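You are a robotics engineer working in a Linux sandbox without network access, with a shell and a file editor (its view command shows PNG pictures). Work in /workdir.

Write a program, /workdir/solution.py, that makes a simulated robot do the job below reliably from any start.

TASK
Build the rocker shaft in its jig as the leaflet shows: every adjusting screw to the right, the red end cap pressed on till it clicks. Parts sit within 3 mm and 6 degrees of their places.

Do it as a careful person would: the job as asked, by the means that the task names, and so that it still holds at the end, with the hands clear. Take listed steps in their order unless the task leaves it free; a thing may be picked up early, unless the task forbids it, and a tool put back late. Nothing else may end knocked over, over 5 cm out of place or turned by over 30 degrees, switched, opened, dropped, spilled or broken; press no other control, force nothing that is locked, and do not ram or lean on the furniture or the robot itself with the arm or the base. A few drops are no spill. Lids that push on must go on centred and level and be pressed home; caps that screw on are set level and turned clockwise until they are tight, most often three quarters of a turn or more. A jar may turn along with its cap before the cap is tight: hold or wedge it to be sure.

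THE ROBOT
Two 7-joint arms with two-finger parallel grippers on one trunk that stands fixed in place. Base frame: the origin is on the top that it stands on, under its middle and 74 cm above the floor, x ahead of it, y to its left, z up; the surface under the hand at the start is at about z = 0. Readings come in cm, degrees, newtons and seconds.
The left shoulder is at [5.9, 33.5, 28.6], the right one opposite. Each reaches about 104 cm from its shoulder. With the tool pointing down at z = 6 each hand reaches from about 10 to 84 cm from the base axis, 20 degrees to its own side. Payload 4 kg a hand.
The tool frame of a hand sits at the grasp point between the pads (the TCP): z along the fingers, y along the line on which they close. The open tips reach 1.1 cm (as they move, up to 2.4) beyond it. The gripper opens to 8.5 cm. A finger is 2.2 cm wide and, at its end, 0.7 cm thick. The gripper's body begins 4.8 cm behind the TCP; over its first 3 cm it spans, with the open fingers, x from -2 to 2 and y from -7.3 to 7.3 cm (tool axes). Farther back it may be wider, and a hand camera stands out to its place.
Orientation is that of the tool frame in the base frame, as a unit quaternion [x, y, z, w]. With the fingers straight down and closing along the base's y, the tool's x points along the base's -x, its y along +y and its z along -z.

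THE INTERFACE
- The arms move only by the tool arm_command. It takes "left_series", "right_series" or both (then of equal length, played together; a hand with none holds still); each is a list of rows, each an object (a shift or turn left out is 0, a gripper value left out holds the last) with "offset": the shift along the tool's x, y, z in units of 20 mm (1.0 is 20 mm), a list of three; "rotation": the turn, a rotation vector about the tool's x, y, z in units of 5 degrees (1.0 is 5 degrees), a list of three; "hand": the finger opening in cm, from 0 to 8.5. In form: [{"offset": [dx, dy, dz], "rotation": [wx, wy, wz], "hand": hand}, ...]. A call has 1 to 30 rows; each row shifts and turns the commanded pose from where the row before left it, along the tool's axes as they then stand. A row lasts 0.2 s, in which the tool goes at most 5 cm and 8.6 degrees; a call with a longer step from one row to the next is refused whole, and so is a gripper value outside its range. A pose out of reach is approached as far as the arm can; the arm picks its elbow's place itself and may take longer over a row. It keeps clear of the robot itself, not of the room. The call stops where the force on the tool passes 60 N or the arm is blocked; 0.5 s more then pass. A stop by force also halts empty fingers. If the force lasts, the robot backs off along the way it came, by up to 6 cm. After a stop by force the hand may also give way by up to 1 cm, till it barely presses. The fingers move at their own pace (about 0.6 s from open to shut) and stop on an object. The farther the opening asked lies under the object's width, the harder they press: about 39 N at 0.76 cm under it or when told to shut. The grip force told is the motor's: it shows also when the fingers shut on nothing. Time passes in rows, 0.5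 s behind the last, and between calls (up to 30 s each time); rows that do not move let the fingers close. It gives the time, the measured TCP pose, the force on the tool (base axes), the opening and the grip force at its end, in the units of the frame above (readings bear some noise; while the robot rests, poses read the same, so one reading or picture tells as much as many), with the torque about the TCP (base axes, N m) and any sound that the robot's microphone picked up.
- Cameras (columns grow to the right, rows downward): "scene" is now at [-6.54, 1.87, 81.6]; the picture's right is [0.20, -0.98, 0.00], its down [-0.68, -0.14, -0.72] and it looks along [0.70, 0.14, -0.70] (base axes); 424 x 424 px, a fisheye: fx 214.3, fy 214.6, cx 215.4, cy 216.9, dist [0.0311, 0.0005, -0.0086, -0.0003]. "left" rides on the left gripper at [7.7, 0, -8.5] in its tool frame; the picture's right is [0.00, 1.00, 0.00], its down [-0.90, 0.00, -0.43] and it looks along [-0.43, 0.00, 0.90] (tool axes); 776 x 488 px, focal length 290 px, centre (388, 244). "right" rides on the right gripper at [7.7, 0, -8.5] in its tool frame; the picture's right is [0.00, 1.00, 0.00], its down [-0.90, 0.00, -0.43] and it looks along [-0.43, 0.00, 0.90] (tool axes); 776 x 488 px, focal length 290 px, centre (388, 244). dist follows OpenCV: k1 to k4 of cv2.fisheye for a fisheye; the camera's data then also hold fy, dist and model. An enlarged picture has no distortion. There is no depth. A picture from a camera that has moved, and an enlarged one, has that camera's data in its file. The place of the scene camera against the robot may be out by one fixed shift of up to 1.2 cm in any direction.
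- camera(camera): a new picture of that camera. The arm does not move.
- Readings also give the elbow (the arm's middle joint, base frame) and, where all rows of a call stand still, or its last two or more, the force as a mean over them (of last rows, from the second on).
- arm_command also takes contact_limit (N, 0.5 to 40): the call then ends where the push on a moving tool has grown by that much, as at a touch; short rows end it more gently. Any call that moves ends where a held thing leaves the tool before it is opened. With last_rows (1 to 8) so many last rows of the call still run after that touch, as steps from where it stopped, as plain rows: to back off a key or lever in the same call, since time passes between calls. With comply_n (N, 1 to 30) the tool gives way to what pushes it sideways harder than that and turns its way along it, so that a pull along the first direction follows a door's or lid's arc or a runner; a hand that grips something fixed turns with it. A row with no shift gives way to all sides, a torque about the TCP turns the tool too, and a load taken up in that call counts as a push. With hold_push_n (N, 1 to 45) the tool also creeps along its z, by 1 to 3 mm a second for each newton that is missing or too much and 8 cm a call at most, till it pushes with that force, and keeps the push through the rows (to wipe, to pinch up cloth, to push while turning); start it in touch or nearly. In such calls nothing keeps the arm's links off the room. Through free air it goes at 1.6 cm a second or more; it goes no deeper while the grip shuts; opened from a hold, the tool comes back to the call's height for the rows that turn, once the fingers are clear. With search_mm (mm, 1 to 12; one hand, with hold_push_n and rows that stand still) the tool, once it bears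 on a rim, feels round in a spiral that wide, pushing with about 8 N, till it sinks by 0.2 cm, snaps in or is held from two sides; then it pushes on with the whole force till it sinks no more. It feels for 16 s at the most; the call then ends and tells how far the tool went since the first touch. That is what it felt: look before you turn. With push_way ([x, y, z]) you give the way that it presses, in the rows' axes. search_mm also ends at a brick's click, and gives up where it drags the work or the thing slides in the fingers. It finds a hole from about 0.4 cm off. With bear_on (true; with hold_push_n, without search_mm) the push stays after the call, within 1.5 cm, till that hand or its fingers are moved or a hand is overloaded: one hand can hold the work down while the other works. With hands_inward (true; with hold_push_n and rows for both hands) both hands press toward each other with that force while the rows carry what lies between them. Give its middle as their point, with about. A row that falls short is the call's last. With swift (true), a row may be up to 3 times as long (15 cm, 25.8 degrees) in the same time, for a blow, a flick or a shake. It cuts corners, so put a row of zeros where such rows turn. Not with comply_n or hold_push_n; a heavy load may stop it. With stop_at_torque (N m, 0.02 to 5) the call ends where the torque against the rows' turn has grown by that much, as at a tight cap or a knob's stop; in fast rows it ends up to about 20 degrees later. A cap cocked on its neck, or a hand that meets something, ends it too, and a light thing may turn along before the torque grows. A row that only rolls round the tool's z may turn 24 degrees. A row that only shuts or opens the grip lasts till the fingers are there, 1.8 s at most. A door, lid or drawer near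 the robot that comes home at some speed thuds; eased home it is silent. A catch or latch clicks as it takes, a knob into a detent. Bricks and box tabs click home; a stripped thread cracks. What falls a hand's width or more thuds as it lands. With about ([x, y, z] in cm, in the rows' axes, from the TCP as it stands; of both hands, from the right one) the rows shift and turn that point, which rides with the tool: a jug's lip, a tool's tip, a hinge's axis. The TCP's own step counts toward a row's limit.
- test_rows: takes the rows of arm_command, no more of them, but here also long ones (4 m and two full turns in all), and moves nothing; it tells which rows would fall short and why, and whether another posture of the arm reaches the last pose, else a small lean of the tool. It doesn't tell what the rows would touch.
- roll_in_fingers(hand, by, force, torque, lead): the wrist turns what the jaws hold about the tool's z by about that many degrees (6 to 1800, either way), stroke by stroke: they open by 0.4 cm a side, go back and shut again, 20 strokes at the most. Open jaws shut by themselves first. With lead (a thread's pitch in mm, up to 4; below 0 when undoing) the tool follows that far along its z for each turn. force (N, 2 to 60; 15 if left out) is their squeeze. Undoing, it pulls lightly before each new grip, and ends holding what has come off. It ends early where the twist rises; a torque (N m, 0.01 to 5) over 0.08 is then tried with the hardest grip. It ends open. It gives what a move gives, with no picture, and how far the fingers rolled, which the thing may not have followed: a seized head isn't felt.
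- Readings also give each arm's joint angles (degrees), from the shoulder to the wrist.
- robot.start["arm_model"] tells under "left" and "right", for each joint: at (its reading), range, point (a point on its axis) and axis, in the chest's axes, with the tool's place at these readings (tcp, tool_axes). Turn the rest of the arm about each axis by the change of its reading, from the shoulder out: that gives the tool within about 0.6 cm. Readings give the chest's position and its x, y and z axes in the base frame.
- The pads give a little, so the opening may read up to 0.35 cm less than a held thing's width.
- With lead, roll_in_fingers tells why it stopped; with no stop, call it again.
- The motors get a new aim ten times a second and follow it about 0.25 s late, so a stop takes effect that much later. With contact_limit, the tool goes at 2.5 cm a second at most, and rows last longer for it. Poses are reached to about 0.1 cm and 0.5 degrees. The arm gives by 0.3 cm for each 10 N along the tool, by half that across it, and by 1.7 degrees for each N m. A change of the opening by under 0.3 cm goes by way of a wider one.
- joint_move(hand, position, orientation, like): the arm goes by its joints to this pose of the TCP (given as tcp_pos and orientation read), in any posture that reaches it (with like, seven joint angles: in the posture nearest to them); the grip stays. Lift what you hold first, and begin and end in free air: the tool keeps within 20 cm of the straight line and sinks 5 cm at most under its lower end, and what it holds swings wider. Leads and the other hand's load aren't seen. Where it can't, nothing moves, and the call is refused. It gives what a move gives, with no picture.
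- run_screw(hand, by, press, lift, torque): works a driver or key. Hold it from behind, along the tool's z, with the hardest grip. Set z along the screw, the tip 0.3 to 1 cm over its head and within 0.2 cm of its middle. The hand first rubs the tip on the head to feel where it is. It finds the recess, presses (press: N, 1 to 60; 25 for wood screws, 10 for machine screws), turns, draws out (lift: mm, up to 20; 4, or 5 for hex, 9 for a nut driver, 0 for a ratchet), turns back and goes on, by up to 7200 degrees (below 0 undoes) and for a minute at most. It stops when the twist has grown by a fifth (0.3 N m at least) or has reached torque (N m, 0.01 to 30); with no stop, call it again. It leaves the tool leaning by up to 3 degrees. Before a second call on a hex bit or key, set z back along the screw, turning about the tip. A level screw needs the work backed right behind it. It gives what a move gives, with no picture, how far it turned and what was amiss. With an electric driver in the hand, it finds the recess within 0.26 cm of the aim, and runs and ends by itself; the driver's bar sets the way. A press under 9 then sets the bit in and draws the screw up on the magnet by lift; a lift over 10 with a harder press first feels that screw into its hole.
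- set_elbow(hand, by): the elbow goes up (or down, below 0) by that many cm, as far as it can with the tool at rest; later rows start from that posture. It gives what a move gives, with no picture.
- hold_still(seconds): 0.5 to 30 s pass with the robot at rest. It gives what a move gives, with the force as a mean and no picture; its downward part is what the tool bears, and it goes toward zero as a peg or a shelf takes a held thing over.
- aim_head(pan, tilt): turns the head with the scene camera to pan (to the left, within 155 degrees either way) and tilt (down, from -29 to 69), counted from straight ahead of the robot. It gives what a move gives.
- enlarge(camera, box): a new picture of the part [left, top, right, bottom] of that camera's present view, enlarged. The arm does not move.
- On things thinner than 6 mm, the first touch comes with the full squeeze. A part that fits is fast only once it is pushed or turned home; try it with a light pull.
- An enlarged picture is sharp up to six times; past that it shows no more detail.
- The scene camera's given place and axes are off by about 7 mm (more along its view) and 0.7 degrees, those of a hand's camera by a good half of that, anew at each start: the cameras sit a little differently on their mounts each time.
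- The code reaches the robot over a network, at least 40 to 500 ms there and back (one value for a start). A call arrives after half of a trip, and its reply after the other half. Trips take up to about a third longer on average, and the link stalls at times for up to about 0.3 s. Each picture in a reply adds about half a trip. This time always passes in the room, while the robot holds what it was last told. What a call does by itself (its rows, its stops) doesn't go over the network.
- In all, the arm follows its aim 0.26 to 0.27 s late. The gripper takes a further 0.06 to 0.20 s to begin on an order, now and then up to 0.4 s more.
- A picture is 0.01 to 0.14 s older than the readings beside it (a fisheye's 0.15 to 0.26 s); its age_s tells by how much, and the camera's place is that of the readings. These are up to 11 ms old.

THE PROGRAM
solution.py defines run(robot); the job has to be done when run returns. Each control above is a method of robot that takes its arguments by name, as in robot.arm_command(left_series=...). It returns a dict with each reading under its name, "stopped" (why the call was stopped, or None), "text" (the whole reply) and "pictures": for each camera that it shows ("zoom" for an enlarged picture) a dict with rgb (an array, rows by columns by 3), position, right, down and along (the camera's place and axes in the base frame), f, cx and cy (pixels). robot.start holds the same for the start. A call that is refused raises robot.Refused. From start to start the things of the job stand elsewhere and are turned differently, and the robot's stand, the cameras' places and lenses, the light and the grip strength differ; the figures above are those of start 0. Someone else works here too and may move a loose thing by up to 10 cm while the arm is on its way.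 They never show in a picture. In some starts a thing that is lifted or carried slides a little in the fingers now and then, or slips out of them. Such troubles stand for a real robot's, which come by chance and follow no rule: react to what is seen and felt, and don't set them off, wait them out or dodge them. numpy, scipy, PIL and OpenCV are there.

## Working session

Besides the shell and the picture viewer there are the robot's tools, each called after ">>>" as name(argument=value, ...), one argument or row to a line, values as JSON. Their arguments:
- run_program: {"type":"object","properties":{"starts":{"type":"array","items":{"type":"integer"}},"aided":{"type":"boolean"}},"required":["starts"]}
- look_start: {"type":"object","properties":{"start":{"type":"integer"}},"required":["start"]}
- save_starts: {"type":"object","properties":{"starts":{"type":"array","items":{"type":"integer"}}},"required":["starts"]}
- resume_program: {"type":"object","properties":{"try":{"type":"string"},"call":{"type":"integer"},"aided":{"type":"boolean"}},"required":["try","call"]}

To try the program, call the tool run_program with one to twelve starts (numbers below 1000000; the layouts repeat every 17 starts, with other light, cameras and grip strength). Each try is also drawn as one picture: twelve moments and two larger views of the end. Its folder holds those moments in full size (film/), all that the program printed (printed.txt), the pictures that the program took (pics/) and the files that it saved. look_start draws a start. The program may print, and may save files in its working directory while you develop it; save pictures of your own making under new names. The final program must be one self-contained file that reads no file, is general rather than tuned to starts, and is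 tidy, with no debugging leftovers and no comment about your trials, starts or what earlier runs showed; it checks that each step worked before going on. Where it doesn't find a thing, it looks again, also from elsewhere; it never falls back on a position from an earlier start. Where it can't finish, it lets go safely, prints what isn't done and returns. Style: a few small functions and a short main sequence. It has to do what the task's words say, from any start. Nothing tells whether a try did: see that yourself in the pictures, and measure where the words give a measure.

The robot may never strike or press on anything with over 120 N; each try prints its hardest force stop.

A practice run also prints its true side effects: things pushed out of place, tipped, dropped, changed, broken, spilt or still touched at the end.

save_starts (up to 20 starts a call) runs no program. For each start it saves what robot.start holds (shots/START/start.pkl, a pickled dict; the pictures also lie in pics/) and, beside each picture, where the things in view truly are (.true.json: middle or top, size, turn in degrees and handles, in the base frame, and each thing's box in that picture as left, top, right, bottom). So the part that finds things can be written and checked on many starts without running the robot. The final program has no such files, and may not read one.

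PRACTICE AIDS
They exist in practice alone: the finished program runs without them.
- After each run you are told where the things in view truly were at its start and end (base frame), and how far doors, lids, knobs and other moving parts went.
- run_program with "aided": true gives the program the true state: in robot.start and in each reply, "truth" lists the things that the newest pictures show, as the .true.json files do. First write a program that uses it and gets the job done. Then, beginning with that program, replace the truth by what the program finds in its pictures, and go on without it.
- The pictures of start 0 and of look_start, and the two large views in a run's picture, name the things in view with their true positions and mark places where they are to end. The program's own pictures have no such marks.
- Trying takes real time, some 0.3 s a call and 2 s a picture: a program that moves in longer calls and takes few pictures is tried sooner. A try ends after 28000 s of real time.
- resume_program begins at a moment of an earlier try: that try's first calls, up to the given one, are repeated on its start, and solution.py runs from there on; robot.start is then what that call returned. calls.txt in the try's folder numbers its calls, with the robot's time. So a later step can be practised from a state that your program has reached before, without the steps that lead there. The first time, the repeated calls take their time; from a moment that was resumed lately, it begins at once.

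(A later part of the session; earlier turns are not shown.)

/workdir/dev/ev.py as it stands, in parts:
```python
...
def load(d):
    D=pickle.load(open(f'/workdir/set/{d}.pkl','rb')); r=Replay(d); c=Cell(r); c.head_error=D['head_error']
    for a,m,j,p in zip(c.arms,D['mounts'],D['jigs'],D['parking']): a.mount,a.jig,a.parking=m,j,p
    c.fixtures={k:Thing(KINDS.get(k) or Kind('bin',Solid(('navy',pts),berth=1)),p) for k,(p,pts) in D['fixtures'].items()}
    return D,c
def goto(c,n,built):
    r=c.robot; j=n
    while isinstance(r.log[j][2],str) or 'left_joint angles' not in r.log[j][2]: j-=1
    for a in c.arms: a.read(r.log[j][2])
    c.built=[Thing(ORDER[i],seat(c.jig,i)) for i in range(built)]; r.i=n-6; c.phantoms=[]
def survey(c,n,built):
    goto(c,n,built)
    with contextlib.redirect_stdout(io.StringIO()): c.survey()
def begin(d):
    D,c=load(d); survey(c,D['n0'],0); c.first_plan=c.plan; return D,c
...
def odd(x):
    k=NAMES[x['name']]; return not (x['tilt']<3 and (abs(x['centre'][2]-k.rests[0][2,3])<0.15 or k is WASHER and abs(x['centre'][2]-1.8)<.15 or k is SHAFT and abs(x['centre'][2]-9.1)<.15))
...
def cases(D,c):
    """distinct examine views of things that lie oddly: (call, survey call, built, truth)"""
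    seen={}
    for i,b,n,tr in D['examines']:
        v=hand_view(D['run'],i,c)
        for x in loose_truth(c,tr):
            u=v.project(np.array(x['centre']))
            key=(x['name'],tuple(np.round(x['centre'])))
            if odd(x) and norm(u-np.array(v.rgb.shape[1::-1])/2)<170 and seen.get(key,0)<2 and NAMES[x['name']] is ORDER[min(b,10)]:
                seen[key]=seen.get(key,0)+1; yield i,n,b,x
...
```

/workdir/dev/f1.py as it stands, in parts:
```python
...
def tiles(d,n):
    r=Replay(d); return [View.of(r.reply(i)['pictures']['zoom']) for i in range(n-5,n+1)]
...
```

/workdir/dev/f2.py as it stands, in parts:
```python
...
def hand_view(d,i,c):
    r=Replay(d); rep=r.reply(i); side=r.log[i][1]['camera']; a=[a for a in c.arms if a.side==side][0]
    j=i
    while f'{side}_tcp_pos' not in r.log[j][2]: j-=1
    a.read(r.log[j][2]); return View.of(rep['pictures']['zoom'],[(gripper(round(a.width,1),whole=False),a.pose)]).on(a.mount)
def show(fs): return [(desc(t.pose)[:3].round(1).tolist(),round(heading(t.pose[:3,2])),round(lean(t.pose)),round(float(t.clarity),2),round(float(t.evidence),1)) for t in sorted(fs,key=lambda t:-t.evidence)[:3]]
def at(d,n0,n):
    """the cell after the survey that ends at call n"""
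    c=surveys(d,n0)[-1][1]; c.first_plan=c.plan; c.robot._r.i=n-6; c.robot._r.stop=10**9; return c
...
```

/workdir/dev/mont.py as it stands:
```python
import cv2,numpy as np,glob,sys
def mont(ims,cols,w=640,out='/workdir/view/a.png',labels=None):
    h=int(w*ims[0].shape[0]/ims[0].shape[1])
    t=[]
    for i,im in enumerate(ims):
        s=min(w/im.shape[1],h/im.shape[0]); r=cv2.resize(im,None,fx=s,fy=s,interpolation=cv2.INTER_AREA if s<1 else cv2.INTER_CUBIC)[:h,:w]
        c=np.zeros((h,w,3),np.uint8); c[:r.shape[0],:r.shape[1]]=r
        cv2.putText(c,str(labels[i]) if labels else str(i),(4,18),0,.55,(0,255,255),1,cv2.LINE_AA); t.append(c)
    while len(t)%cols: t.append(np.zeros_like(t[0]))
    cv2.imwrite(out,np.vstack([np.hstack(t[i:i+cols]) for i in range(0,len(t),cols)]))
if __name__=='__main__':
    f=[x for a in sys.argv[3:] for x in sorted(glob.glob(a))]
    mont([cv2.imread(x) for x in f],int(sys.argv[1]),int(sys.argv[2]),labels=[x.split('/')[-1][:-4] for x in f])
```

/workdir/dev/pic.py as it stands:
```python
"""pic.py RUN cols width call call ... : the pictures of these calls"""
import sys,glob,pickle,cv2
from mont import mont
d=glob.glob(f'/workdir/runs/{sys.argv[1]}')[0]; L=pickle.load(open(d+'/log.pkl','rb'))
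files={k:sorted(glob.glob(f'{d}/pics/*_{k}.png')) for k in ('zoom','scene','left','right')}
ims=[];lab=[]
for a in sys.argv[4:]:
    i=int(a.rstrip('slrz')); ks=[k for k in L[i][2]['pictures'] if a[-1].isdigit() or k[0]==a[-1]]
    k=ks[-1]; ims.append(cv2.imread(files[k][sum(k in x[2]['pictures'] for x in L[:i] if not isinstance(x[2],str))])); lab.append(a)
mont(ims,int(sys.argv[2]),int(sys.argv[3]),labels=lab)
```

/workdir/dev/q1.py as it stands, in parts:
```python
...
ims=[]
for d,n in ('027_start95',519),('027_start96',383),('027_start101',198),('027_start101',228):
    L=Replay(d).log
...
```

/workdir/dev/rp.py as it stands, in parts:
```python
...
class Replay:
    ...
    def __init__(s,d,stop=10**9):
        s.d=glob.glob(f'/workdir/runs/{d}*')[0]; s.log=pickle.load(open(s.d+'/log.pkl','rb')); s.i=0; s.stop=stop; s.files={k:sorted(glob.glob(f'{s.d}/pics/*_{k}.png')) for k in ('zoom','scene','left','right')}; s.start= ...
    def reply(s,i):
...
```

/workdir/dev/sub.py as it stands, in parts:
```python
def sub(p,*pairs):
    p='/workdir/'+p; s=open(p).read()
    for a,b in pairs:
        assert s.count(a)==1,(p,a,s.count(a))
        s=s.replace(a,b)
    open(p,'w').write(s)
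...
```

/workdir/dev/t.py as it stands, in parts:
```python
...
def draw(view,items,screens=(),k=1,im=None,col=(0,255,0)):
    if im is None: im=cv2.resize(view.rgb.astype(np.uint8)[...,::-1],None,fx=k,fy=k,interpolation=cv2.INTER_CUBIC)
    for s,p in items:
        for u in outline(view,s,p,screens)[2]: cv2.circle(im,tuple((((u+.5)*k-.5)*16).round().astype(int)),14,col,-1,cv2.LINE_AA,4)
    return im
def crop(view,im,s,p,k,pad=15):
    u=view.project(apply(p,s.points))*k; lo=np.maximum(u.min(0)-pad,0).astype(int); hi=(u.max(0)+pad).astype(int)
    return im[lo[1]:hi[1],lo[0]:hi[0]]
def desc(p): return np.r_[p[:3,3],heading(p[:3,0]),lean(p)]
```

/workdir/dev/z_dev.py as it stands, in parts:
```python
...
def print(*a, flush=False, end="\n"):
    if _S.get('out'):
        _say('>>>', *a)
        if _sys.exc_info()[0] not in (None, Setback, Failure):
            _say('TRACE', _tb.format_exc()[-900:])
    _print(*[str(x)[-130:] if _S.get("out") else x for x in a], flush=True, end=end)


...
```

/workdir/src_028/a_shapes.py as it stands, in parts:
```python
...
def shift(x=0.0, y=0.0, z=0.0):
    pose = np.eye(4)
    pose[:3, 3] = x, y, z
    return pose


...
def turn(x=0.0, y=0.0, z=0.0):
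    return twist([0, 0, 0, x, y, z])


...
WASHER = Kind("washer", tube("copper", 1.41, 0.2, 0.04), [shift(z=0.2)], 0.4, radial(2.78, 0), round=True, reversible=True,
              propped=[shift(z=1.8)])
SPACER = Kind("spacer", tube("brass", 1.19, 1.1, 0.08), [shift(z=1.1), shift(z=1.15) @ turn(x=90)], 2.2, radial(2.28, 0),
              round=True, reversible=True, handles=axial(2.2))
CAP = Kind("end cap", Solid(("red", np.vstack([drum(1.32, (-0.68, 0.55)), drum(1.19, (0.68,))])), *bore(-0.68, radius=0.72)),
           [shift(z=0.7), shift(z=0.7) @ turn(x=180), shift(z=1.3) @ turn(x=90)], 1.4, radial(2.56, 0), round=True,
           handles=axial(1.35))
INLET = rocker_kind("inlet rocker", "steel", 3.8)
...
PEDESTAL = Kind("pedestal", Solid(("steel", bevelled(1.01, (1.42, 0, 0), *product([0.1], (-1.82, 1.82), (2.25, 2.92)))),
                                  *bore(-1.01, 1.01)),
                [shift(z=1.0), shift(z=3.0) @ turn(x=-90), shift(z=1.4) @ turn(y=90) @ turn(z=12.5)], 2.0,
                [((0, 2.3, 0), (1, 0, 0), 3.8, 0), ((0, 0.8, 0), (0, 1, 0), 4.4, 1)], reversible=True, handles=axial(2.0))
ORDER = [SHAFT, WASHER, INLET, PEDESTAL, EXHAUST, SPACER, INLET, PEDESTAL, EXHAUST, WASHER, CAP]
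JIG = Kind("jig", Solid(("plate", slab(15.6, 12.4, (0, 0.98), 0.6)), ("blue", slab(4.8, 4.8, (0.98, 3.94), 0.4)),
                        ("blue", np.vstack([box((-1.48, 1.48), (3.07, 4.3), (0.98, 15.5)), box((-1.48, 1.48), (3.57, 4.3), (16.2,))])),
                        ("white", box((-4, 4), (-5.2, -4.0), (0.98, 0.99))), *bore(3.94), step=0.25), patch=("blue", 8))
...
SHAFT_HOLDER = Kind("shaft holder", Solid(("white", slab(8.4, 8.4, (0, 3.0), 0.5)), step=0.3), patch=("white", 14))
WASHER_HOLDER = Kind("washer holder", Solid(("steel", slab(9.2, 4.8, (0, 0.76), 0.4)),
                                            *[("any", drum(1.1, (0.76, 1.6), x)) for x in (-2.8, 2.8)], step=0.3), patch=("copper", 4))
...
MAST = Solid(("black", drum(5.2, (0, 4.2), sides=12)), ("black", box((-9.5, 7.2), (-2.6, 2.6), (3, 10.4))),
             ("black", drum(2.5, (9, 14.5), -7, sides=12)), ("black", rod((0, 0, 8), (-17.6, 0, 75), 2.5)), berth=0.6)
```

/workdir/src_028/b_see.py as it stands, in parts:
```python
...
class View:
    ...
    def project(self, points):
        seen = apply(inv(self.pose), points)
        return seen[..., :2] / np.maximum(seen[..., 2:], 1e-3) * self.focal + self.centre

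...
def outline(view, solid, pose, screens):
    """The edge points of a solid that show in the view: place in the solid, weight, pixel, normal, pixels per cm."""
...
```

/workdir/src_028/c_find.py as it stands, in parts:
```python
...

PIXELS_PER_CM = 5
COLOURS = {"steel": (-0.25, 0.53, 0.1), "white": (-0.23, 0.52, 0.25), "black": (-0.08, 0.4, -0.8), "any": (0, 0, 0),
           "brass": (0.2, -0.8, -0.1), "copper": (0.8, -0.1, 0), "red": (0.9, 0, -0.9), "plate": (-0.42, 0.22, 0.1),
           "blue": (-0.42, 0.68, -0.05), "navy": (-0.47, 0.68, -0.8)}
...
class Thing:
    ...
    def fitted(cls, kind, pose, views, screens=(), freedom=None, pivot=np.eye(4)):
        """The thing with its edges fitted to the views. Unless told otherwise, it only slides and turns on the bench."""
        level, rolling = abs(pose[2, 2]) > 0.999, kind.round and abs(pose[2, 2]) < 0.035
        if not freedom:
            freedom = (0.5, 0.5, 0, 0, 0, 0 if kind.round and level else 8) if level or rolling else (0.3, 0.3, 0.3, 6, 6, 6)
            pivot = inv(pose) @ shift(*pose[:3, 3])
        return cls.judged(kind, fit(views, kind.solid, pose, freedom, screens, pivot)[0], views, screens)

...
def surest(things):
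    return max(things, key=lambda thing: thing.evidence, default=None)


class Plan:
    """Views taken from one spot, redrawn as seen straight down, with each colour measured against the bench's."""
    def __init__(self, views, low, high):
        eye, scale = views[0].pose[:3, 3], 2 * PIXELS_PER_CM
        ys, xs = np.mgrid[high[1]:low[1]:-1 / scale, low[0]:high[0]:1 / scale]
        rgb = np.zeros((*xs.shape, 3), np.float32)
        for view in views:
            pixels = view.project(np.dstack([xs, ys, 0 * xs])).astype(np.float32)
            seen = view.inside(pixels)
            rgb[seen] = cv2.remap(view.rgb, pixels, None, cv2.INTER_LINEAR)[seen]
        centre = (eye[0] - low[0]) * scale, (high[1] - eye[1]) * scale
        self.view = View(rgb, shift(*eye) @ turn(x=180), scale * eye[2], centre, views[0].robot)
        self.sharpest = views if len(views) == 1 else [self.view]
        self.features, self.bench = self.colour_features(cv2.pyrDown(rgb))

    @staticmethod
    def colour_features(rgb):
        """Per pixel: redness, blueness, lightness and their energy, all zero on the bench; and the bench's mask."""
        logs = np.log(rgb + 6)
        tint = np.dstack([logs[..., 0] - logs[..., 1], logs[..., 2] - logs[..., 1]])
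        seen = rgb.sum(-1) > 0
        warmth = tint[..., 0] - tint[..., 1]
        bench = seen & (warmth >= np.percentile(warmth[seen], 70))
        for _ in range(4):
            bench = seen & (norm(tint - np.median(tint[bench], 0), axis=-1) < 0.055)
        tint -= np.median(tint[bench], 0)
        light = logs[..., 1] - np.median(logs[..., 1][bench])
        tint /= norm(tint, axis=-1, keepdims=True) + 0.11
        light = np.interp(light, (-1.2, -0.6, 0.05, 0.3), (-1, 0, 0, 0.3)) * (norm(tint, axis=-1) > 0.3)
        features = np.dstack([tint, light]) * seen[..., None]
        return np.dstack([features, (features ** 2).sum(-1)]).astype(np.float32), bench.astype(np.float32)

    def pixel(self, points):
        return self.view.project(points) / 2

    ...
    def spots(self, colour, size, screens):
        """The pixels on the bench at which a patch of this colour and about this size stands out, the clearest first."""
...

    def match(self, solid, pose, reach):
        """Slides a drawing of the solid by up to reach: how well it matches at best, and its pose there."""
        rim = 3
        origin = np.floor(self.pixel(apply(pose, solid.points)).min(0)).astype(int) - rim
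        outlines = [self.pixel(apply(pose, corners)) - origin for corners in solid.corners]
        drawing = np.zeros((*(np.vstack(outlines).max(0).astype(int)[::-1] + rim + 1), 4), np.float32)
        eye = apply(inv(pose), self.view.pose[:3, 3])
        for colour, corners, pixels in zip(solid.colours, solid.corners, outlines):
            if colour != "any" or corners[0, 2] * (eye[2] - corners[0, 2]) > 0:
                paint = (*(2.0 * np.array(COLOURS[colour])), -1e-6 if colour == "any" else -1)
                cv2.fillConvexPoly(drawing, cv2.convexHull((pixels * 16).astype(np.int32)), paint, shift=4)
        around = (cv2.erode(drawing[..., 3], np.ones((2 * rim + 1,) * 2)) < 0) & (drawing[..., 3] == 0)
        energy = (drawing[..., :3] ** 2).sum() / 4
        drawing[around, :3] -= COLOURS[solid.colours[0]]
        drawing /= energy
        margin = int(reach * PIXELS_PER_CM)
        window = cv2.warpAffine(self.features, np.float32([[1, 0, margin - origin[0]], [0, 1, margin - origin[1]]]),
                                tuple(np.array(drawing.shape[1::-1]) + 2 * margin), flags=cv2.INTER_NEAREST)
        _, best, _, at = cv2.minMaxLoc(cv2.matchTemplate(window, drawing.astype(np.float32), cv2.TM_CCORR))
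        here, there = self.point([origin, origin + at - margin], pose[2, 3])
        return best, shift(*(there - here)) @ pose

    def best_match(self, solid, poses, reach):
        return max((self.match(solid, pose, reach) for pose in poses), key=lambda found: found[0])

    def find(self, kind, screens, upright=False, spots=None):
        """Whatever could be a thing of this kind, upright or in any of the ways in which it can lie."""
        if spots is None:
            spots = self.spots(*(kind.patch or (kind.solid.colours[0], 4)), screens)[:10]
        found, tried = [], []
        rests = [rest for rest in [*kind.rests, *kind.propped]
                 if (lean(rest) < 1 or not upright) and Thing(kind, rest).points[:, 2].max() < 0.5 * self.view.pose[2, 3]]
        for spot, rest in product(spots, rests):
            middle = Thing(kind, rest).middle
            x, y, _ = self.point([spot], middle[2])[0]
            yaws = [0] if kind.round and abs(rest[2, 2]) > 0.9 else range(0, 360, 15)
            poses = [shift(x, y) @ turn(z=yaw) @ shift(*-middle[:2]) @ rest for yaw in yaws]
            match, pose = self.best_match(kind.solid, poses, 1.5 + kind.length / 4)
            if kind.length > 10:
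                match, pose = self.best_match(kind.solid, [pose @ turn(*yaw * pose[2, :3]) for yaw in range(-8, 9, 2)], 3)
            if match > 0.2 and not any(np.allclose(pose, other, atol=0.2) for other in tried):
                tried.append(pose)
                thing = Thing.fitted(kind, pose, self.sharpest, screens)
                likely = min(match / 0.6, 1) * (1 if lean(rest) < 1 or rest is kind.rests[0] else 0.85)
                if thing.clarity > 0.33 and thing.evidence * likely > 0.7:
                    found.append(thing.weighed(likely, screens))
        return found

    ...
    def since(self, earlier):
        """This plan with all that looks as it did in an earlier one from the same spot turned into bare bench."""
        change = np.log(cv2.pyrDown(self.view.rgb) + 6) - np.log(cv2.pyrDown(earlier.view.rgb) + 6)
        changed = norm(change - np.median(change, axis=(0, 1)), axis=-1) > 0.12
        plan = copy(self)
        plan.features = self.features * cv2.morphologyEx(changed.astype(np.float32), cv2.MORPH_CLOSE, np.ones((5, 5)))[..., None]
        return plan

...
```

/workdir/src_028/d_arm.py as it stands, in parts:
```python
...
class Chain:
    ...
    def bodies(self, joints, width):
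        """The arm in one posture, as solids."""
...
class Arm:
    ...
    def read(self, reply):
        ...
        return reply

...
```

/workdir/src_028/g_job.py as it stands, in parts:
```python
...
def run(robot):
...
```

```bash
cd /workdir && head -8 runs/027_start97/dev.txt | cut -c1-230; head -5 runs/027_start95/dev.txt | cut -c1-300; head -5 runs/027_start101/dev.txt | cut -c1-300; grep -n "inlet" runs/027_start95/dev.txt | cut -c1-150 | head
```

```text
[8 1s] survey ['jig', 'wall', 'leaflet', 'bin', 'shaft holder', 'washer holder'] sha[44 19  9] inl[27 18  1] exh[ 23 -12   1] inl[14 23  1] exh[ 29 -22   1] ped[ 32 -34   1] ped[41 36  1] end[30 -9  1] was[ 43 -14   2] spa[33 14  
[20 58s] calibrate right jig [ 31.11   3.94   0.   -89.92   0.  ] mount [-0.21  0.11  0.2 ] [0.13 0.25 0.36] (1.8)
[32 95s] calibrate left jig [ 31.09   3.96   0.   -89.73   0.  ] mount [ 0.22 -0.07 -0.68] [-0.08 -0.24 -0.11] (1.7)
[41 107s] survey ['jig', 'wall', 'leaflet', 'bin', 'shaft holder', 'washer holder'] sha[45 20  9] inl[28 19  1] exh[ 24 -11   1] exh[ 31 -21   1] ped[ 34 -33   1] ped[42 37  1] inl[15 24  1] end[32 -8  1] spa[34 15  1] was[ 44 -13
[41 107s] choose_job l cost 0.7 lean 0>0 w1.6 z21 q[18 18  0 98  0 64 64] (0.6)
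[45 121s] examine shaft [45.04 20.34  9.1  68.17  0.  ] c0.61 TRUE [44.9, 20.4, 9.1] -112.0 0 (0.1)
[45 121s] choose_job l cost 0.7 lean 0>0 w1.6 z21 q[16 18 -2 98  1 64 63] (0.3)
[52 129s] take w1.56 (0.1)
[8 2s] survey ['jig', 'wall', 'leaflet', 'bin', 'shaft holder', 'washer holder'] sha[48 12  9] ped[15  3  1] inl[27 23  1] exh[10 -4  1] exh[  8 -21   1] inl[33 34  1] ped[44 43  1] end[ 42 -20   1] was[ 33 -11   2] was[33 -6  2] spa[27 47  1] (8.4)
[20 60s] calibrate right jig [ 31.05   3.96   0.   -89.67   0.  ] mount [0.32 0.12 0.55] [-0.58  0.06  0.07] (1.8)
[32 98s] calibrate left jig [ 31.04   3.94   0.   -90.43   0.  ] mount [ 0.59 -0.2   0.12] [-0.21  0.47  0.11] (1.7)
[41 110s] survey ['jig', 'wall', 'leaflet', 'bin', 'shaft holder', 'washer holder'] sha[48 10  9] ped[15  1  1] inl[28 21  1] exh[11 -6  1] exh[  9 -22   1] ped[44 41  1] end[ 43 -22   1] was[ 33 -13   2] was[33 -7  2] spa[27 45  1] inl[34 32  1]/180 (10.4)
[41 110s] choose_job l cost 2.5 lean 0>0 w1.6 z35 q[29 27  0 84  0 69 76] (1.0)
[8 2s] survey ['jig', 'wall', 'leaflet', 'bin', 'shaft holder', 'washer holder'] sha[33  5  9] inl[ 3 11  1] inl[17  3  1] exh[ 24 -36   1] ped[31 19  1] end[ 38 -17   1] was[ 41 -11   2] was[ 46 -14   2] spa[ 32 -21   1] (15.8)
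[17 48s] calibrate left jig [ 26.05 -10.6    0.   -44.88   0.  ] mount [-0.19  0.05  0.28] [-0.18  0.14 -0.26] (1.8)
[28 87s] calibrate right jig [ 26.03 -10.59   0.   -45.27   0.  ] mount [ 0.14 -0.14 -0.17] [-0.23  0.61  0.3 ] (1.7)
[37 95s] survey ['jig', 'wall', 'leaflet', 'bin', 'shaft holder', 'washer holder'] sha[34  6  9] inl[ 2 12  1] inl[17  3  1] exh[ 24 -37   1] ped[31 20  1] ped[ 44 -30   1] end[ 38 -17   1] was[ 42 -11   2] was[ 47 -14   2] spa[ 32 -21   1] exh[ 22 -46   1] (5.4)
[37 95s] choose_job l cost 2.5 lean 0>0 w1.6 z35 q[ 45  15   0 102   0  63 -11] (1.3)
44:[180 341s] examine inlet rocker [ 27.52  21.26   0.8  -79.23   0.  ] c0.57 TRUE [27.3, 21.8, 0.8] -80.0 0 (0.8)
49:[189 355s] >>> Setback: the inlet rocker slipped out.
52:[203 383s] on_shaft NO inlet rocker [  31.03    3.95    5.49 -151.93    0.09] c0.27 TRUE [31.8, 14.3, 0.8] 19.0 0 dz -0.01 dyaw -61.9 each [0.28, 0
54:[207 391s] examine inlet rocker [32.29 14.46  0.8  18.67  0.  ] c0.58 TRUE [31.8, 14.3, 0.8] 19.0 0 (0.9)
59:[224 419s] on_shaft YES inlet rocker [ 30.94   3.92   5.71 -91.4    0.22] c0.55 TRUE [30.9, 4.5, 5.5] -91.0 0 dz 0.21 dyaw -1.3 each [0.54, 0.55] (
114:[418 791s] examine inlet rocker [ 33.83  31.8    0.8  168.23   0.  ] c0.59 TRUE [34.3, 31.8, 0.8] 168.0 0 (0.8)
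118:[428 806s] >>> Setback: the inlet rocker slipped out.
121:[442 831s] on_shaft NO inlet rocker [  31.07    3.94   12.8  -142.09    0.04] c0.23 TRUE [31.0, 4.5, 5.5] -91.0 0 dz -0.10 dyaw -52.0 each [0.29, 
123:[449 849s] examine inlet rocker [  31.21   18.75    0.8  -115.57    0.  ] c0.53 TRUE [31.3, 19.3, 0.8] -116.0 0 (0.7)
128:[473 882s] on_shaft YES inlet rocker [ 31.03   3.98  12.96 -89.6    0.07] c0.58 TRUE [30.9, 4.5, 12.9] -90.0 0 dz 0.06 dyaw 0.4 each [0.56, 0.59] 
```

```bash
cd /workdir/dev && ls ../runs/027_start97/pics | tail -2; ls ../runs/027_start97/pics | wc -l
sed -i "s|sorted(glob.glob(f'{s.d}/pics/\*_{k}.png'))|sorted(glob.glob(f'{s.d}/pics/*_{k}.png'),key=lambda f:(len(f),f))|" rp.py
sed -i "s|sorted(glob.glob(f'{d}/pics/\*_{k}.png'))|sorted(glob.glob(f'{d}/pics/*_{k}.png'),key=lambda f:(len(f),f))|" pic.py
grep -c "len(f)" rp.py pic.py; rm ../set/027_start97.pkl; export OMP_NUM_THREADS=1; python3 mkset.py 027_start97
cat > q2.py <<'E'
from ev import *
ims=[]
for d,n,b,k,p in ('027_start95',96,1,INLET,(34.3,31.8,0.8)),('027_start101',131,3,PEDESTAL,(43.9,-29,1)),('027_start101',131,3,PEDESTAL,(41,-13,3)),('027_start95',499,7,PEDESTAL,(50,-41,1)):
    D,c=begin(d); survey(c,n,b); pl=c.plan; p=np.array(p); u=pl.view.project(p)
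    scr=[(MAST,np.eye(4))]+[t.body for t in [*c.fixtures.values(),*c.built]]
    sp=pl.spots(k.solid.colours[0],4,scr); print(d,'spot rank',np.argmin(norm(sp-pl.pixel(p),axis=1)),len(sp),norm(sp-pl.pixel(p),axis=1).min())
    f=pl.find(k,scr,True,spots=[pl.pixel(p)]); print(show(f))
    im=np.clip(pl.view.rgb,0,255).astype(np.uint8)[...,::-1].copy()
    cut=lambda a,s=1:cv2.getRectSubPix(np.clip(a,0,255).astype(np.uint8),(240//s,240//s),(float(u[0]/s),float(u[1]/s)))
    ims+=[cut(draw(pl.view,[t.body for t in c.loose if t.kind is k],scr)),cut(pl.features[...,[1,2,0]]*128+128,2)]
mont(ims,4,300)
E
python3 q2.py
```

```text
996_zoom.json
996_zoom.png
554
rp.py:1
pic.py:1
027_start97 20 37
027_start95 spot rank 9 80 7.909913676359204
[([33.9, 31.8, 0.8], 0, 0, 0.43, 11.9)]
027_start101 spot rank 1 84 3.0382989330291705
[]
027_start101 spot rank 3 84 12.680228443555842
[]
027_start95 spot rank 8 66 12.78519278819682
[([49.7, -40.7, 1.0], 0, 0, 0.46, 1.8)]
```

View /workdir/view/a.png

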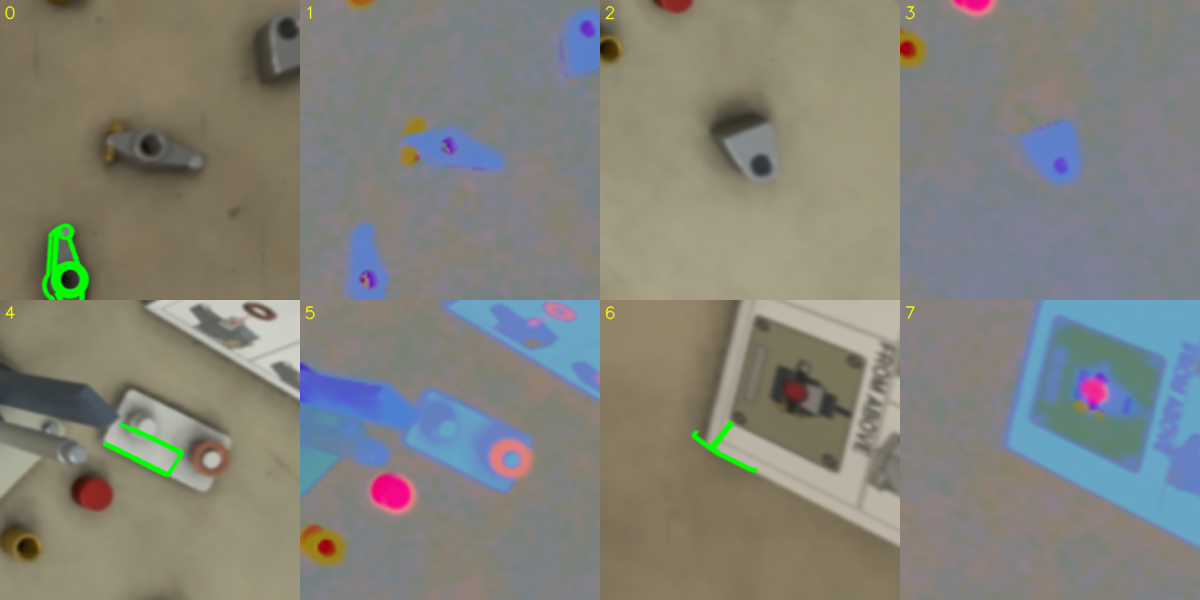

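```bash
cd /workdir/dev && cat > q3.py <<'E'
from ev import *
import cProfile,pstats
D,c=begin('027_start101')
cProfile.run('survey(c,131,3)','/tmp/p.prof'); pstats.Stats('/tmp/p.prof').sort_stats('cumtime').print_stats(22)
for k in PEDESTAL,INLET,SPACER,CAP,WASHER:
    t0=time.process_time()
    for _ in range(20): o=outline(c.plan.view,k.solid,shift(30,20,1),())
    print(k.name,len(k.solid.edges),len(o[0]),(time.process_time()-t0)/20*1000)
E
OMP_NUM_THREADS=1 python3 q3.py | cut -c1-150 | tail -32; cat sub.py
```

```text
   List reduced from 441 to 22 due to restriction <22>

   ncalls  tottime  percall  cumtime  percall filename:lineno(function)
        1    0.000    0.000    7.134    7.134 {built-in method builtins.exec}
        1    0.000    0.000    7.134    7.134 <string>:1(<module>)
        1    0.000    0.000    7.134    7.134 /workdir/dev/ev.py:15(survey)
     69/1    0.001    0.000    7.133    7.133 z_dev:71(g)
        1    0.000    0.000    7.132    7.132 /workdir/src/f_cell.py:53(survey)
        9    0.009    0.001    6.055    0.673 /workdir/src/c_find.py:137(find)
        1    0.000    0.000    5.071    5.071 /workdir/src/c_find.py:173(find_parts)
       48    0.000    0.000    3.568    0.074 z_dev:107(<lambda>)
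       48    0.001    0.000    3.568    0.074 /workdir/src/c_find.py:23(fitted)
       48    0.028    0.001    3.310    0.069 /workdir/src/b_see.py:90(fit)
      747    0.001    0.000    2.222    0.003 {built-in method builtins.max}
       66    0.000    0.000    2.222    0.034 /workdir/src/c_find.py:134(best_match)
     1443    0.002    0.000    2.221    0.002 /workdir/src/c_find.py:135(<genexpr>)
     1377    0.121    0.000    2.219    0.002 /workdir/src/c_find.py:112(match)
      644    0.048    0.000    2.017    0.003 /workdir/src/b_see.py:39(outline)
      653    0.032    0.000    1.851    0.003 /workdir/src/b_see.py:31(hidden)
     1377    1.752    0.001    1.752    0.001 {matchTemplate}
    12311    0.055    0.000    1.505    0.000 /workdir/src/a_shapes.py:140(hides)
    19951    0.711    0.000    1.416    0.000 /workdir/src/a_shapes.py:142(behind)
      644    0.183    0.000    1.411    0.002 /workdir/src/b_see.py:55(edge_offsets)
    66784    1.226    0.000    1.226    0.000 {method 'reduce' of 'numpy.ufunc' objects}
     1288    0.008    0.000    0.895    0.001 /workdir/src/b_see.py:63(colour)


pedestal 1226 420 1.000928649999988
inlet rocker 2114 730 2.707692149999996
spacer 1056 260 0.7929443999999286
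end cap 768 230 0.7036518499999644
washer 736 312 0.8463619500000519
def sub(p,*pairs):
    p='/workdir/'+p; s=open(p).read()
    for a,b in pairs:
        assert s.count(a)==1,(p,a,s.count(a))
        s=s.replace(a,b)
    open(p,'w').write(s)
def block(p,start,end,new):
    p='/workdir/'+p; s=open(p).read(); i=s.index(start); j=s.index(end,i+1) if end else len(s)
    open(p,'w').write(s[:i]+new+s[j:])
```

```bash
cd /workdir/dev && python3 - <<'E'
import cv2,numpy as np
a=np.random.rand(50,50,6).astype(np.float32); b=a[10:20,12:22].copy()
r=cv2.matchTemplate(a,b,cv2.TM_CCORR); print(r.shape,r[10,12],(b*b).sum())
print(cv2.warpAffine(a,np.float32([[1,0,3],[0,1,4]]),(60,60),flags=cv2.INTER_NEAREST).shape, cv2.__version__)
from sub import *
sub('src/c_find.py',
("""        self.features, self.bench = self.colour_features(cv2.pyrDown(rgb))
""","""        colours, self.bench = self.colour_features(cv2.pyrDown(rgb))
        self.features = np.dstack([colours, self.edge_features(rgb)])
"""),
("""    def pixel(self, points):
""","""    @staticmethod
    def edge_features(rgb):
        \"\"\"Per pixel: how clearly an edge runs there, as a vector at twice the angle of its normal.\"\"\"
        logs = np.log(rgb + 25)
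        doubled = ((cv2.Sobel(logs, -1, 1, 0) + 1j * cv2.Sobel(logs, -1, 0, 1)) ** 2).sum(-1)
        doubled /= np.abs(doubled) + 0.15
        return cv2.GaussianBlur(cv2.pyrDown(np.dstack([doubled.real, doubled.imag])), (0, 0), 0.8)

    def pixel(self, points):
"""),
("""    def match(self, solid, pose, reach):
        \"\"\"Slides a drawing of the solid by up to reach: how well it matches at best, and its pose there.\"\"\"
""","""    def match(self, solid, pose, reach, by_edges=0):
        \"\"\"Slides a drawing of the solid by up to reach: how well its colours and edges match at best, and its pose there.\"\"\"
"""),
("""        drawing /= energy
""","""        lines = np.zeros((*around.shape, 2))
        if by_edges:
            _, length, pixels, normals, _ = outline(self.view, solid, pose, ())
            doubled = (normals @ [1, 1j]) ** 2 * length / length.sum()
            np.add.at(lines, tuple((pixels / 2 - origin).round().astype(int).T[::-1]), np.c_[doubled.real, doubled.imag])
        drawing = np.dstack([drawing / energy, by_edges * lines])
"""),
("""    def best_match(self, solid, poses, reach):
        return max((self.match(solid, pose, reach) for pose in poses), key=lambda found: found[0])
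""","""    def best_match(self, solid, poses, reach, by_edges=0):
        return max((self.match(solid, pose, reach, by_edges) for pose in poses), key=lambda found: found[0])[1]
"""),
("""screens)[:10]""","""screens)[:15]"""),
("""        for spot, rest in product(spots, rests):""","""        for spot, rest, by_edges in product(spots, rests, (0, EDGY) if kind.length < 8 else (0,)):"""),
("""            match, pose = self.best_match(kind.solid, poses, 1.5 + kind.length / 4)
            if kind.length > 10:
                match, pose = self.best_match(kind.solid, [pose @ turn(*yaw * pose[2, :3]) for yaw in range(-8, 9, 2)], 3)
""","""            pose = self.best_match(kind.solid, poses, 1.5 + kind.length / 4, by_edges)
            if kind.length > 10:
                pose = self.best_match(kind.solid, [pose @ turn(*yaw * pose[2, :3]) for yaw in range(-8, 9, 2)], 3)
            match = self.match(kind.solid, pose, 0.2)[0]
"""),
("""PIXELS_PER_CM = 5
""","""PIXELS_PER_CM = 5
EDGY = 8
"""))
E
cat > q4.py <<'E'
from ev import *
ims=[]
for d,n,b,i,p in ('027_start101',131,3,None,(43.9,-29,1)),('027_start96',383,7,None,(44.3,-7.5,1.7)),('027_start96',383,7,394,(44.3,-7.5,1.7)),('027_start101',228,3,None,(38.4,-11.9,1.5)),('027_start101',228,3,252,(38.4,-11.9,1.5)),('027_start95',499,7,None,(69.3,37.5,1.6)):
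    D,c=load(d); c.first_plan=Plan([replace(v,pose=c.head_error@v.pose) for v in tiles(d,D['n0'])],(-25,-75),(90,70)); goto(c,n,b); p=np.array(p); k=PEDESTAL
    pl=Plan([hand_view(d,i,c)],p[:2]-18,p[:2]+18) if i else Plan([replace(v,pose=c.head_error@v.pose) for v in tiles(d,n)],(-25,-75),(90,70))
    if not i and n!=131: pl=pl.since(c.first_plan)
    u=pl.view.project(p); scr=c.bodies()
    sp=pl.spots(k.solid.colours[0],4,scr); print(d,i,'spot rank',np.argmin(norm(sp-pl.pixel(p),axis=1)),len(sp),norm(sp-pl.pixel(p),axis=1).min().round())
    f=pl.find(k,scr,False,spots=[pl.pixel(p)]); print('  ',show(f))
    for w in 0,3,8,30:
        ps=[shift(*p[:2])@turn(z=y)@r for r in k.rests for y in range(0,360,15)]
        s,q=max((pl.match(k.solid,q,2.6,w) for q in ps),key=lambda a:a[0]); m=pl.match(k.solid,q,0)[0]
        print('     w',w,desc(q).round(1),round(m,2),round((s-m)/max(w,1),2))
    cut=lambda a,s=1:cv2.getRectSubPix(np.clip(a,0,255).astype(np.uint8),(200//s,200//s),(float(u[0]/s),float(u[1]/s)))
    e=pl.features[...,4:]; hsv=np.dstack([np.degrees(np.arctan2(e[...,1],e[...,0]))%360/2,0*e[...,0]+255,np.minimum(255,norm(e,axis=-1)*400)]).astype(np.uint8)
    ims+=[cut(draw(pl.view,[t.body for t in [surest(f)] if t],scr)),cut(cv2.cvtColor(hsv,cv2.COLOR_HSV2BGR),2)]
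mont(ims,4,300)
E
OMP_NUM_THREADS=1 python3 q4.py
```

```text
(41, 41) 202.8024 202.80238
(60, 60, 6) 4.12.0
027_start101 None spot rank 1 99 3.0
   [([44.1, -29.8, 1.0], 0, 0, 0.48, 10.4)]
     w 0 [ 44.5 -30.4   1.   15.    0. ] 0.75 0.0
     w 3 [ 43.9 -29.8   1.   15.    0. ] 0.59 0.42
     w 8 [ 43.9 -29.8   1.   15.    0. ] 0.59 0.42
     w 30 [ 43.9 -29.8   1.   15.    0. ] 0.59 0.42
027_start96 None spot rank 5 24 8.0
   [([45.5, -7.8, 1.0], 0, 0, 0.45, 6.3), ([45.4, -5.5, 1.5], -169, 85, 0.43, 4.0), ([45.8, -5.7, 1.0], 0, 0, 0.34, 3.3)]
     w 0 [ 43.7  -4.9   1.  -75.    0. ] 0.66 0.01
     w 3 [45.5 -7.9  1.  60.   0. ] 0.43 0.32
     w 8 [45.5 -7.9  1.  60.   0. ] 0.43 0.32
     w 30 [45.5 -7.9  1.  60.   0. ] 0.43 0.32
027_start96 394 spot rank 1 9 9.0
   [([44.6, -8.0, 1.0], 0, 0, 0.52, 8.9)]
     w 0 [44.5 -8.1  1.  75.   0. ] 0.6 0.02
     w 3 [44.7 -8.1  1.  60.   0. ] 0.52 0.41
     w 8 [44.7 -8.1  1.  60.   0. ] 0.52 0.42
     w 30 [44.7 -8.1  1.  60.   0. ] 0.52 0.42
027_start101 None spot rank 0 19 19.0
   [([40.6, -11.8, 1.3], -23, 100, 0.38, 4.0), ([40.5, -11.8, 1.5], -31, 85, 0.35, 3.3), ([40.4, -9.6, 3.1], -94, 87, 0.42, 1.8)]
     w 0 [ 41.  -11.9   1.4  75.   90. ] 0.63 -0.0
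     w 3 [ 40.6 -11.7   1.4  60.   90. ] 0.59 0.23
     w 8 [ 40.8  -9.7   1.4 -30.   90. ] 0.46 0.26
     w 30 [ 40.8  -9.5   1.4 -30.   90. ] 0.4 0.26
027_start101 252 spot rank 4 13 21.0
   [([41.1, -9.2, 1.5], 151, 97, 0.41, 2.8), ([40.5, -9.1, 1.7], -165, 92, 0.35, 1.9), ([41.1, -9.6, 1.0], 0, 0, 0.34, 1.7)]
     w 0 [ 40.8 -10.8   1.4  60.   90. ] 0.55 -0.04
     w 3 [  40.7   -9.4    1.  -120.     0. ] 0.2 0.61
     w 8 [  40.9   -9.4    1.  -120.     0. ] 0.16 0.61
     w 30 [  40.9   -9.4    1.  -120.     0. ] 0.16 0.61
027_start95 None spot rank 1 9 14.0
   [([69.5, 36.7, 1.4], -37, 81, 0.41, 4.9), ([69.2, 36.9, 1.5], -31, 92, 0.42, 4.2)]
     w 0 [69.5 36.7  1.4 45.  90. ] 0.5 0.0
     w 3 [69.3 36.7  1.4 60.  90. ] 0.3 0.38
     w 8 [69.3 36.7  1.4 60.  90. ] 0.3 0.38
     w 30 [69.3 36.7  1.4 60.  90. ] 0.3 0.39
```

View /workdir/view/a.png

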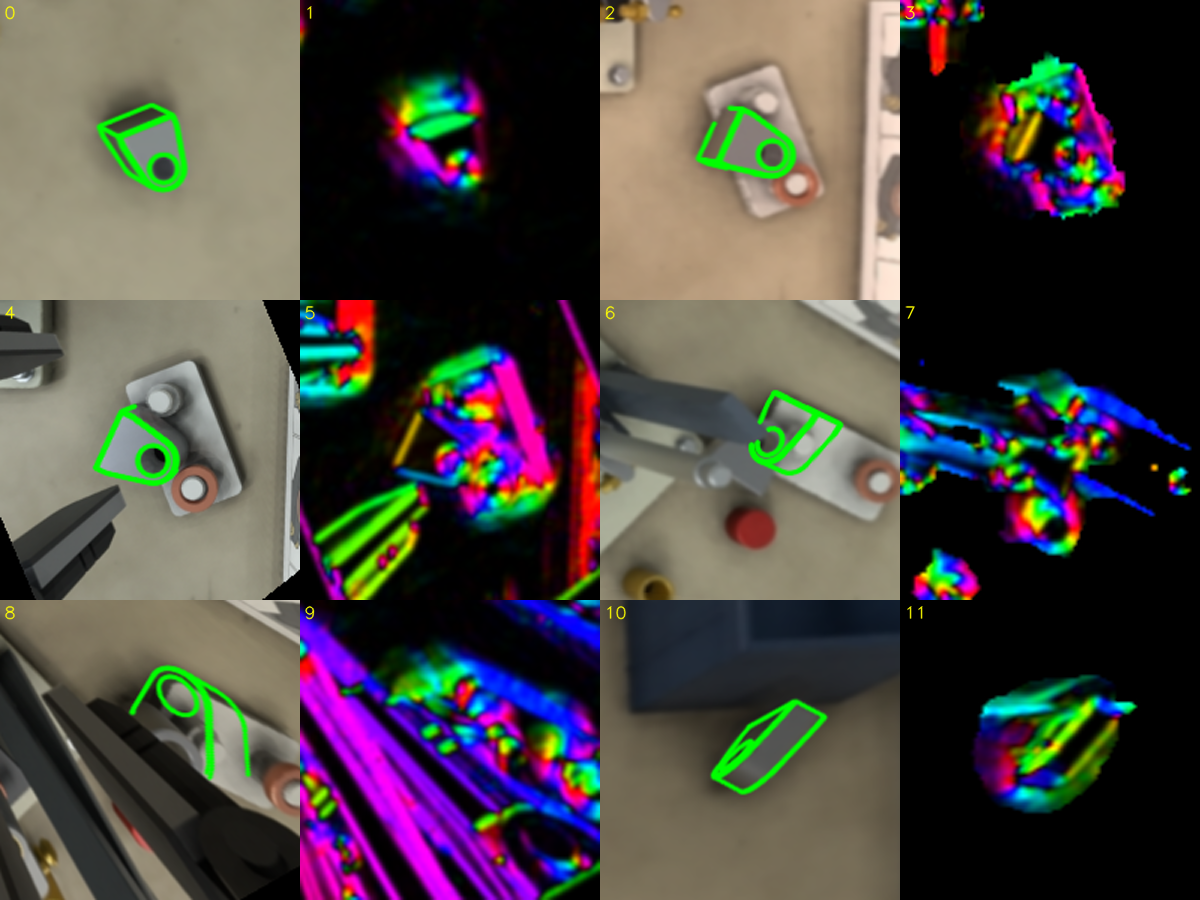

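```bash
cd /workdir/dev && python3 - <<'E'
from sub import *
sub('src/c_find.py',
("EDGY = 8\n",""),
("""        for spot, rest, by_edges in product(spots, rests, (0, EDGY) if kind.length < 8 else (0,)):""","""        for spot, rest in product(spots, rests):"""),
("""1.5 + kind.length / 4, by_edges)""","""1.5 + kind.length / 4, by_edges=2 * (kind.length < 8))"""),
("""** 2 * length / length.sum()""","""** 2 * length * PIXELS_PER_CM * rim / around.sum()"""))
E
python3 -c "
exec(open('t.py').read())
print([(k.name,round(k.length,1)) for k in [*set(ORDER),JIG,SHAFT_HOLDER,WASHER_HOLDER]])"
cat > q5.py <<'E'
from ev import *
ims=[]
for d,calls in ('027_start97',(640,644,798,801)),('024_start74',(295,298)):
    D,c=begin(d)
    for i,b,n,tr in D['examines']:
        if i in calls:
            k=ORDER[b]; v=hand_view(d,i,c); x=min((x for x in tr if NAMES.get(x['name']) is k and odd(x)),key=lambda x:x['centre'][2]); goto(c,n,b); c.loose=[]
            p=np.array(x['centre']); pl=Plan([v],p[:2]-18,p[:2]+18); f=pl.find(k,c.bodies(),spots=[pl.pixel(p)]); t=surest(f)
            g=Thing.fitted(k,t.pose@turn(x=180),[v],c.bodies())
            print(i,x['centre'],x['yaw'],x['tilt'],show(f),'flipped',show([g]))
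            ims.append(crop(v,np.clip(v.rgb[...,::-1]*1.5,0,255).astype(np.uint8),*t.body,1,25))
            ims.append(crop(v,draw(v,[t.body],k=3),*t.body,3,75))
mont([cv2.resize(i,None,fx=300/max(i.shape),fy=300/max(i.shape)) for i in ims],4,300)
E
OMP_NUM_THREADS=1 python3 q5.py
```

```text
[('spacer', np.float64(2.4)), ('shaft', np.float64(17.0)), ('end cap', np.float64(2.6)), ('inlet rocker', np.float64(7.6)), ('washer', np.float64(2.8)), ('pedestal', np.float64(4.4)), ('exhaust rocker', np.float64(7.1)), ('jig', np.float64(16.2)), ('shaft holder', np.float64(8.4)), ('washer holder', np.float64(9.2))]
640 [27.1, -15.5, 1.3] 135.0 90 [([27.2, -15.5, 1.3], -134, 90, 0.6, 5.0), ([27.1, -15.5, 0.7], 0, 0, 0.34, 1.8)] flipped [([27.2, -15.5, 1.3], 46, 90, 0.47, 3.0)]
644 [27.1, -15.5, 1.3] 135.0 90 [([27.2, -15.6, 1.3], 45, 90, 0.51, 2.5)] flipped [([27.2, -15.6, 1.3], -135, 90, 0.55, 3.1)]
798 [26.3, -16.2, 1.3] -116.0 90 [([26.5, -16.2, 1.3], -26, 90, 0.51, 3.6)] flipped [([26.4, -16.2, 1.3], 151, 90, 0.45, 2.5)]
801 [26.3, -16.2, 1.3] -116.0 90 [([26.4, -16.2, 1.3], 156, 90, 0.52, 4.4), ([26.3, -16.2, 0.7], 0, 0, 0.41, 2.6), ([27.0, -16.5, 0.7], -90, 180, 0.41, 2.4)] flipped [([26.5, -16.3, 1.3], -24, 90, 0.56, 5.2)]
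295 [27.1, -19.6, 0.8] -90.0 180 [([27.0, -19.8, 0.8], -180, 180, 0.59, 12.3), ([27.0, -19.9, 0.8], 0, 0, 0.45, 6.9)] flipped [([27.0, -19.8, 0.8], 0, 0, 0.46, 12.7)]Traceback (most recent call last):
  File "/workdir/dev/q5.py", line 9, in <module>
    g=Thing.fitted(k,t.pose@turn(x=180),[v],c.bodies())
                     ^^^^^^
AttributeError: 'NoneType' object has no attribute 'pose'
```

View /workdir/view/a.png

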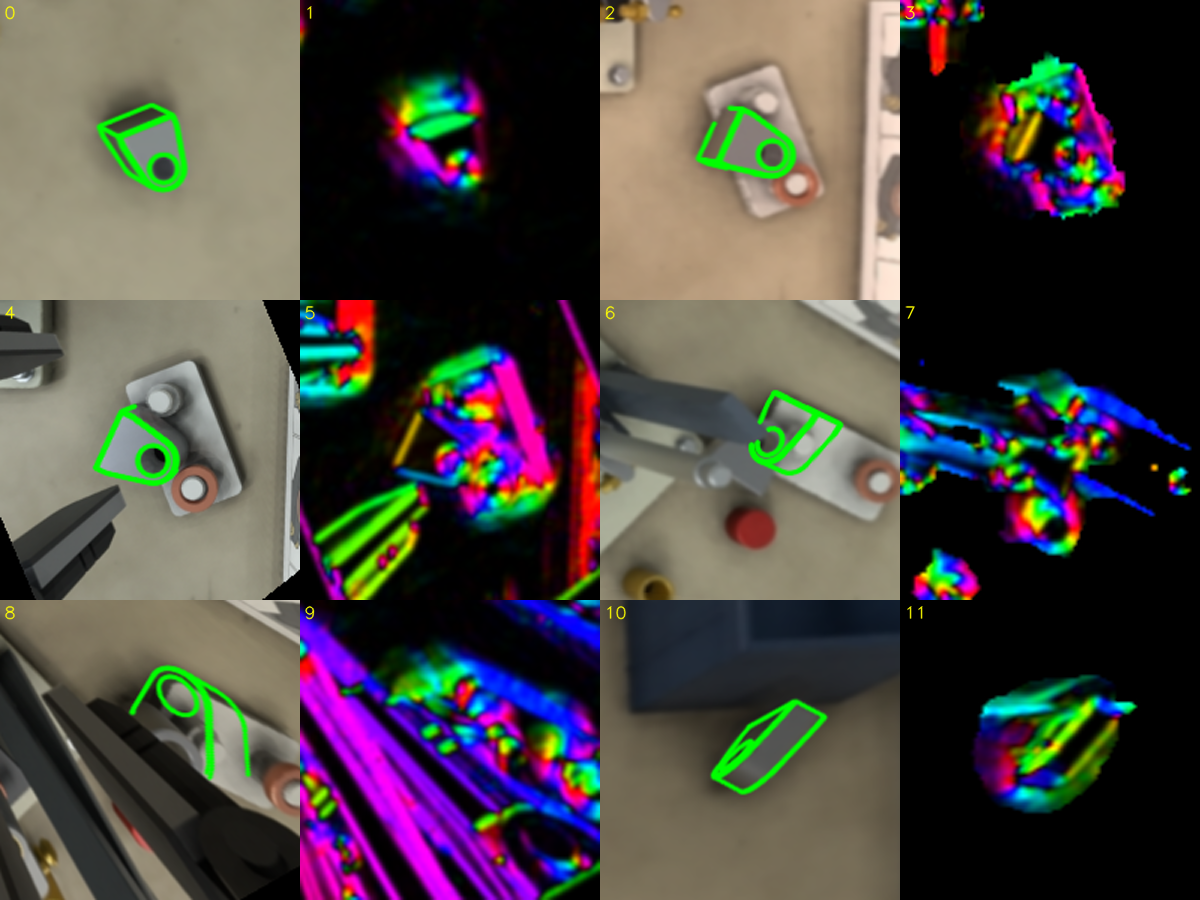

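```bash
cd /workdir/dev && python3 - <<'E'
s=open('q5.py').read()
s=s.replace("t=surest(f)\n","""t=surest(f)
            if not t:
                ps=[shift(*p[:2])@turn(z=y)@k.rests[1] for y in range(0,360,15)]
                for w in 0,2: q=pl.best_match(k.solid,ps,3,w); t=Thing.fitted(k,q,[v],c.bodies()); print(w,pl.match(k.solid,q,0.2)[0],show([t]))
                ims+=[np.clip(pl.features[...,[1,2,0]]*128+128,0,255).astype(np.uint8),v.rgb[...,::-1].astype(np.uint8)]
""").replace("(640,644,798,801)","(644,801)")
open('q5.py','w').write(s)
E
OMP_NUM_THREADS=1 python3 q5.py | tail -3
```

```text
0 0.19263583421707153 [([26.7, -20.0, 0.8], -164, 180, 0.32, 3.6)]
2 0.14744871854782104 [([26.9, -19.8, 0.8], -179, 180, 0.7, 24.8)]
298 [27.1, -19.6, 0.8] -90.0 180 [] flipped [([26.9, -19.8, 0.8], 4, 0, 0.5, 13.8)]
```

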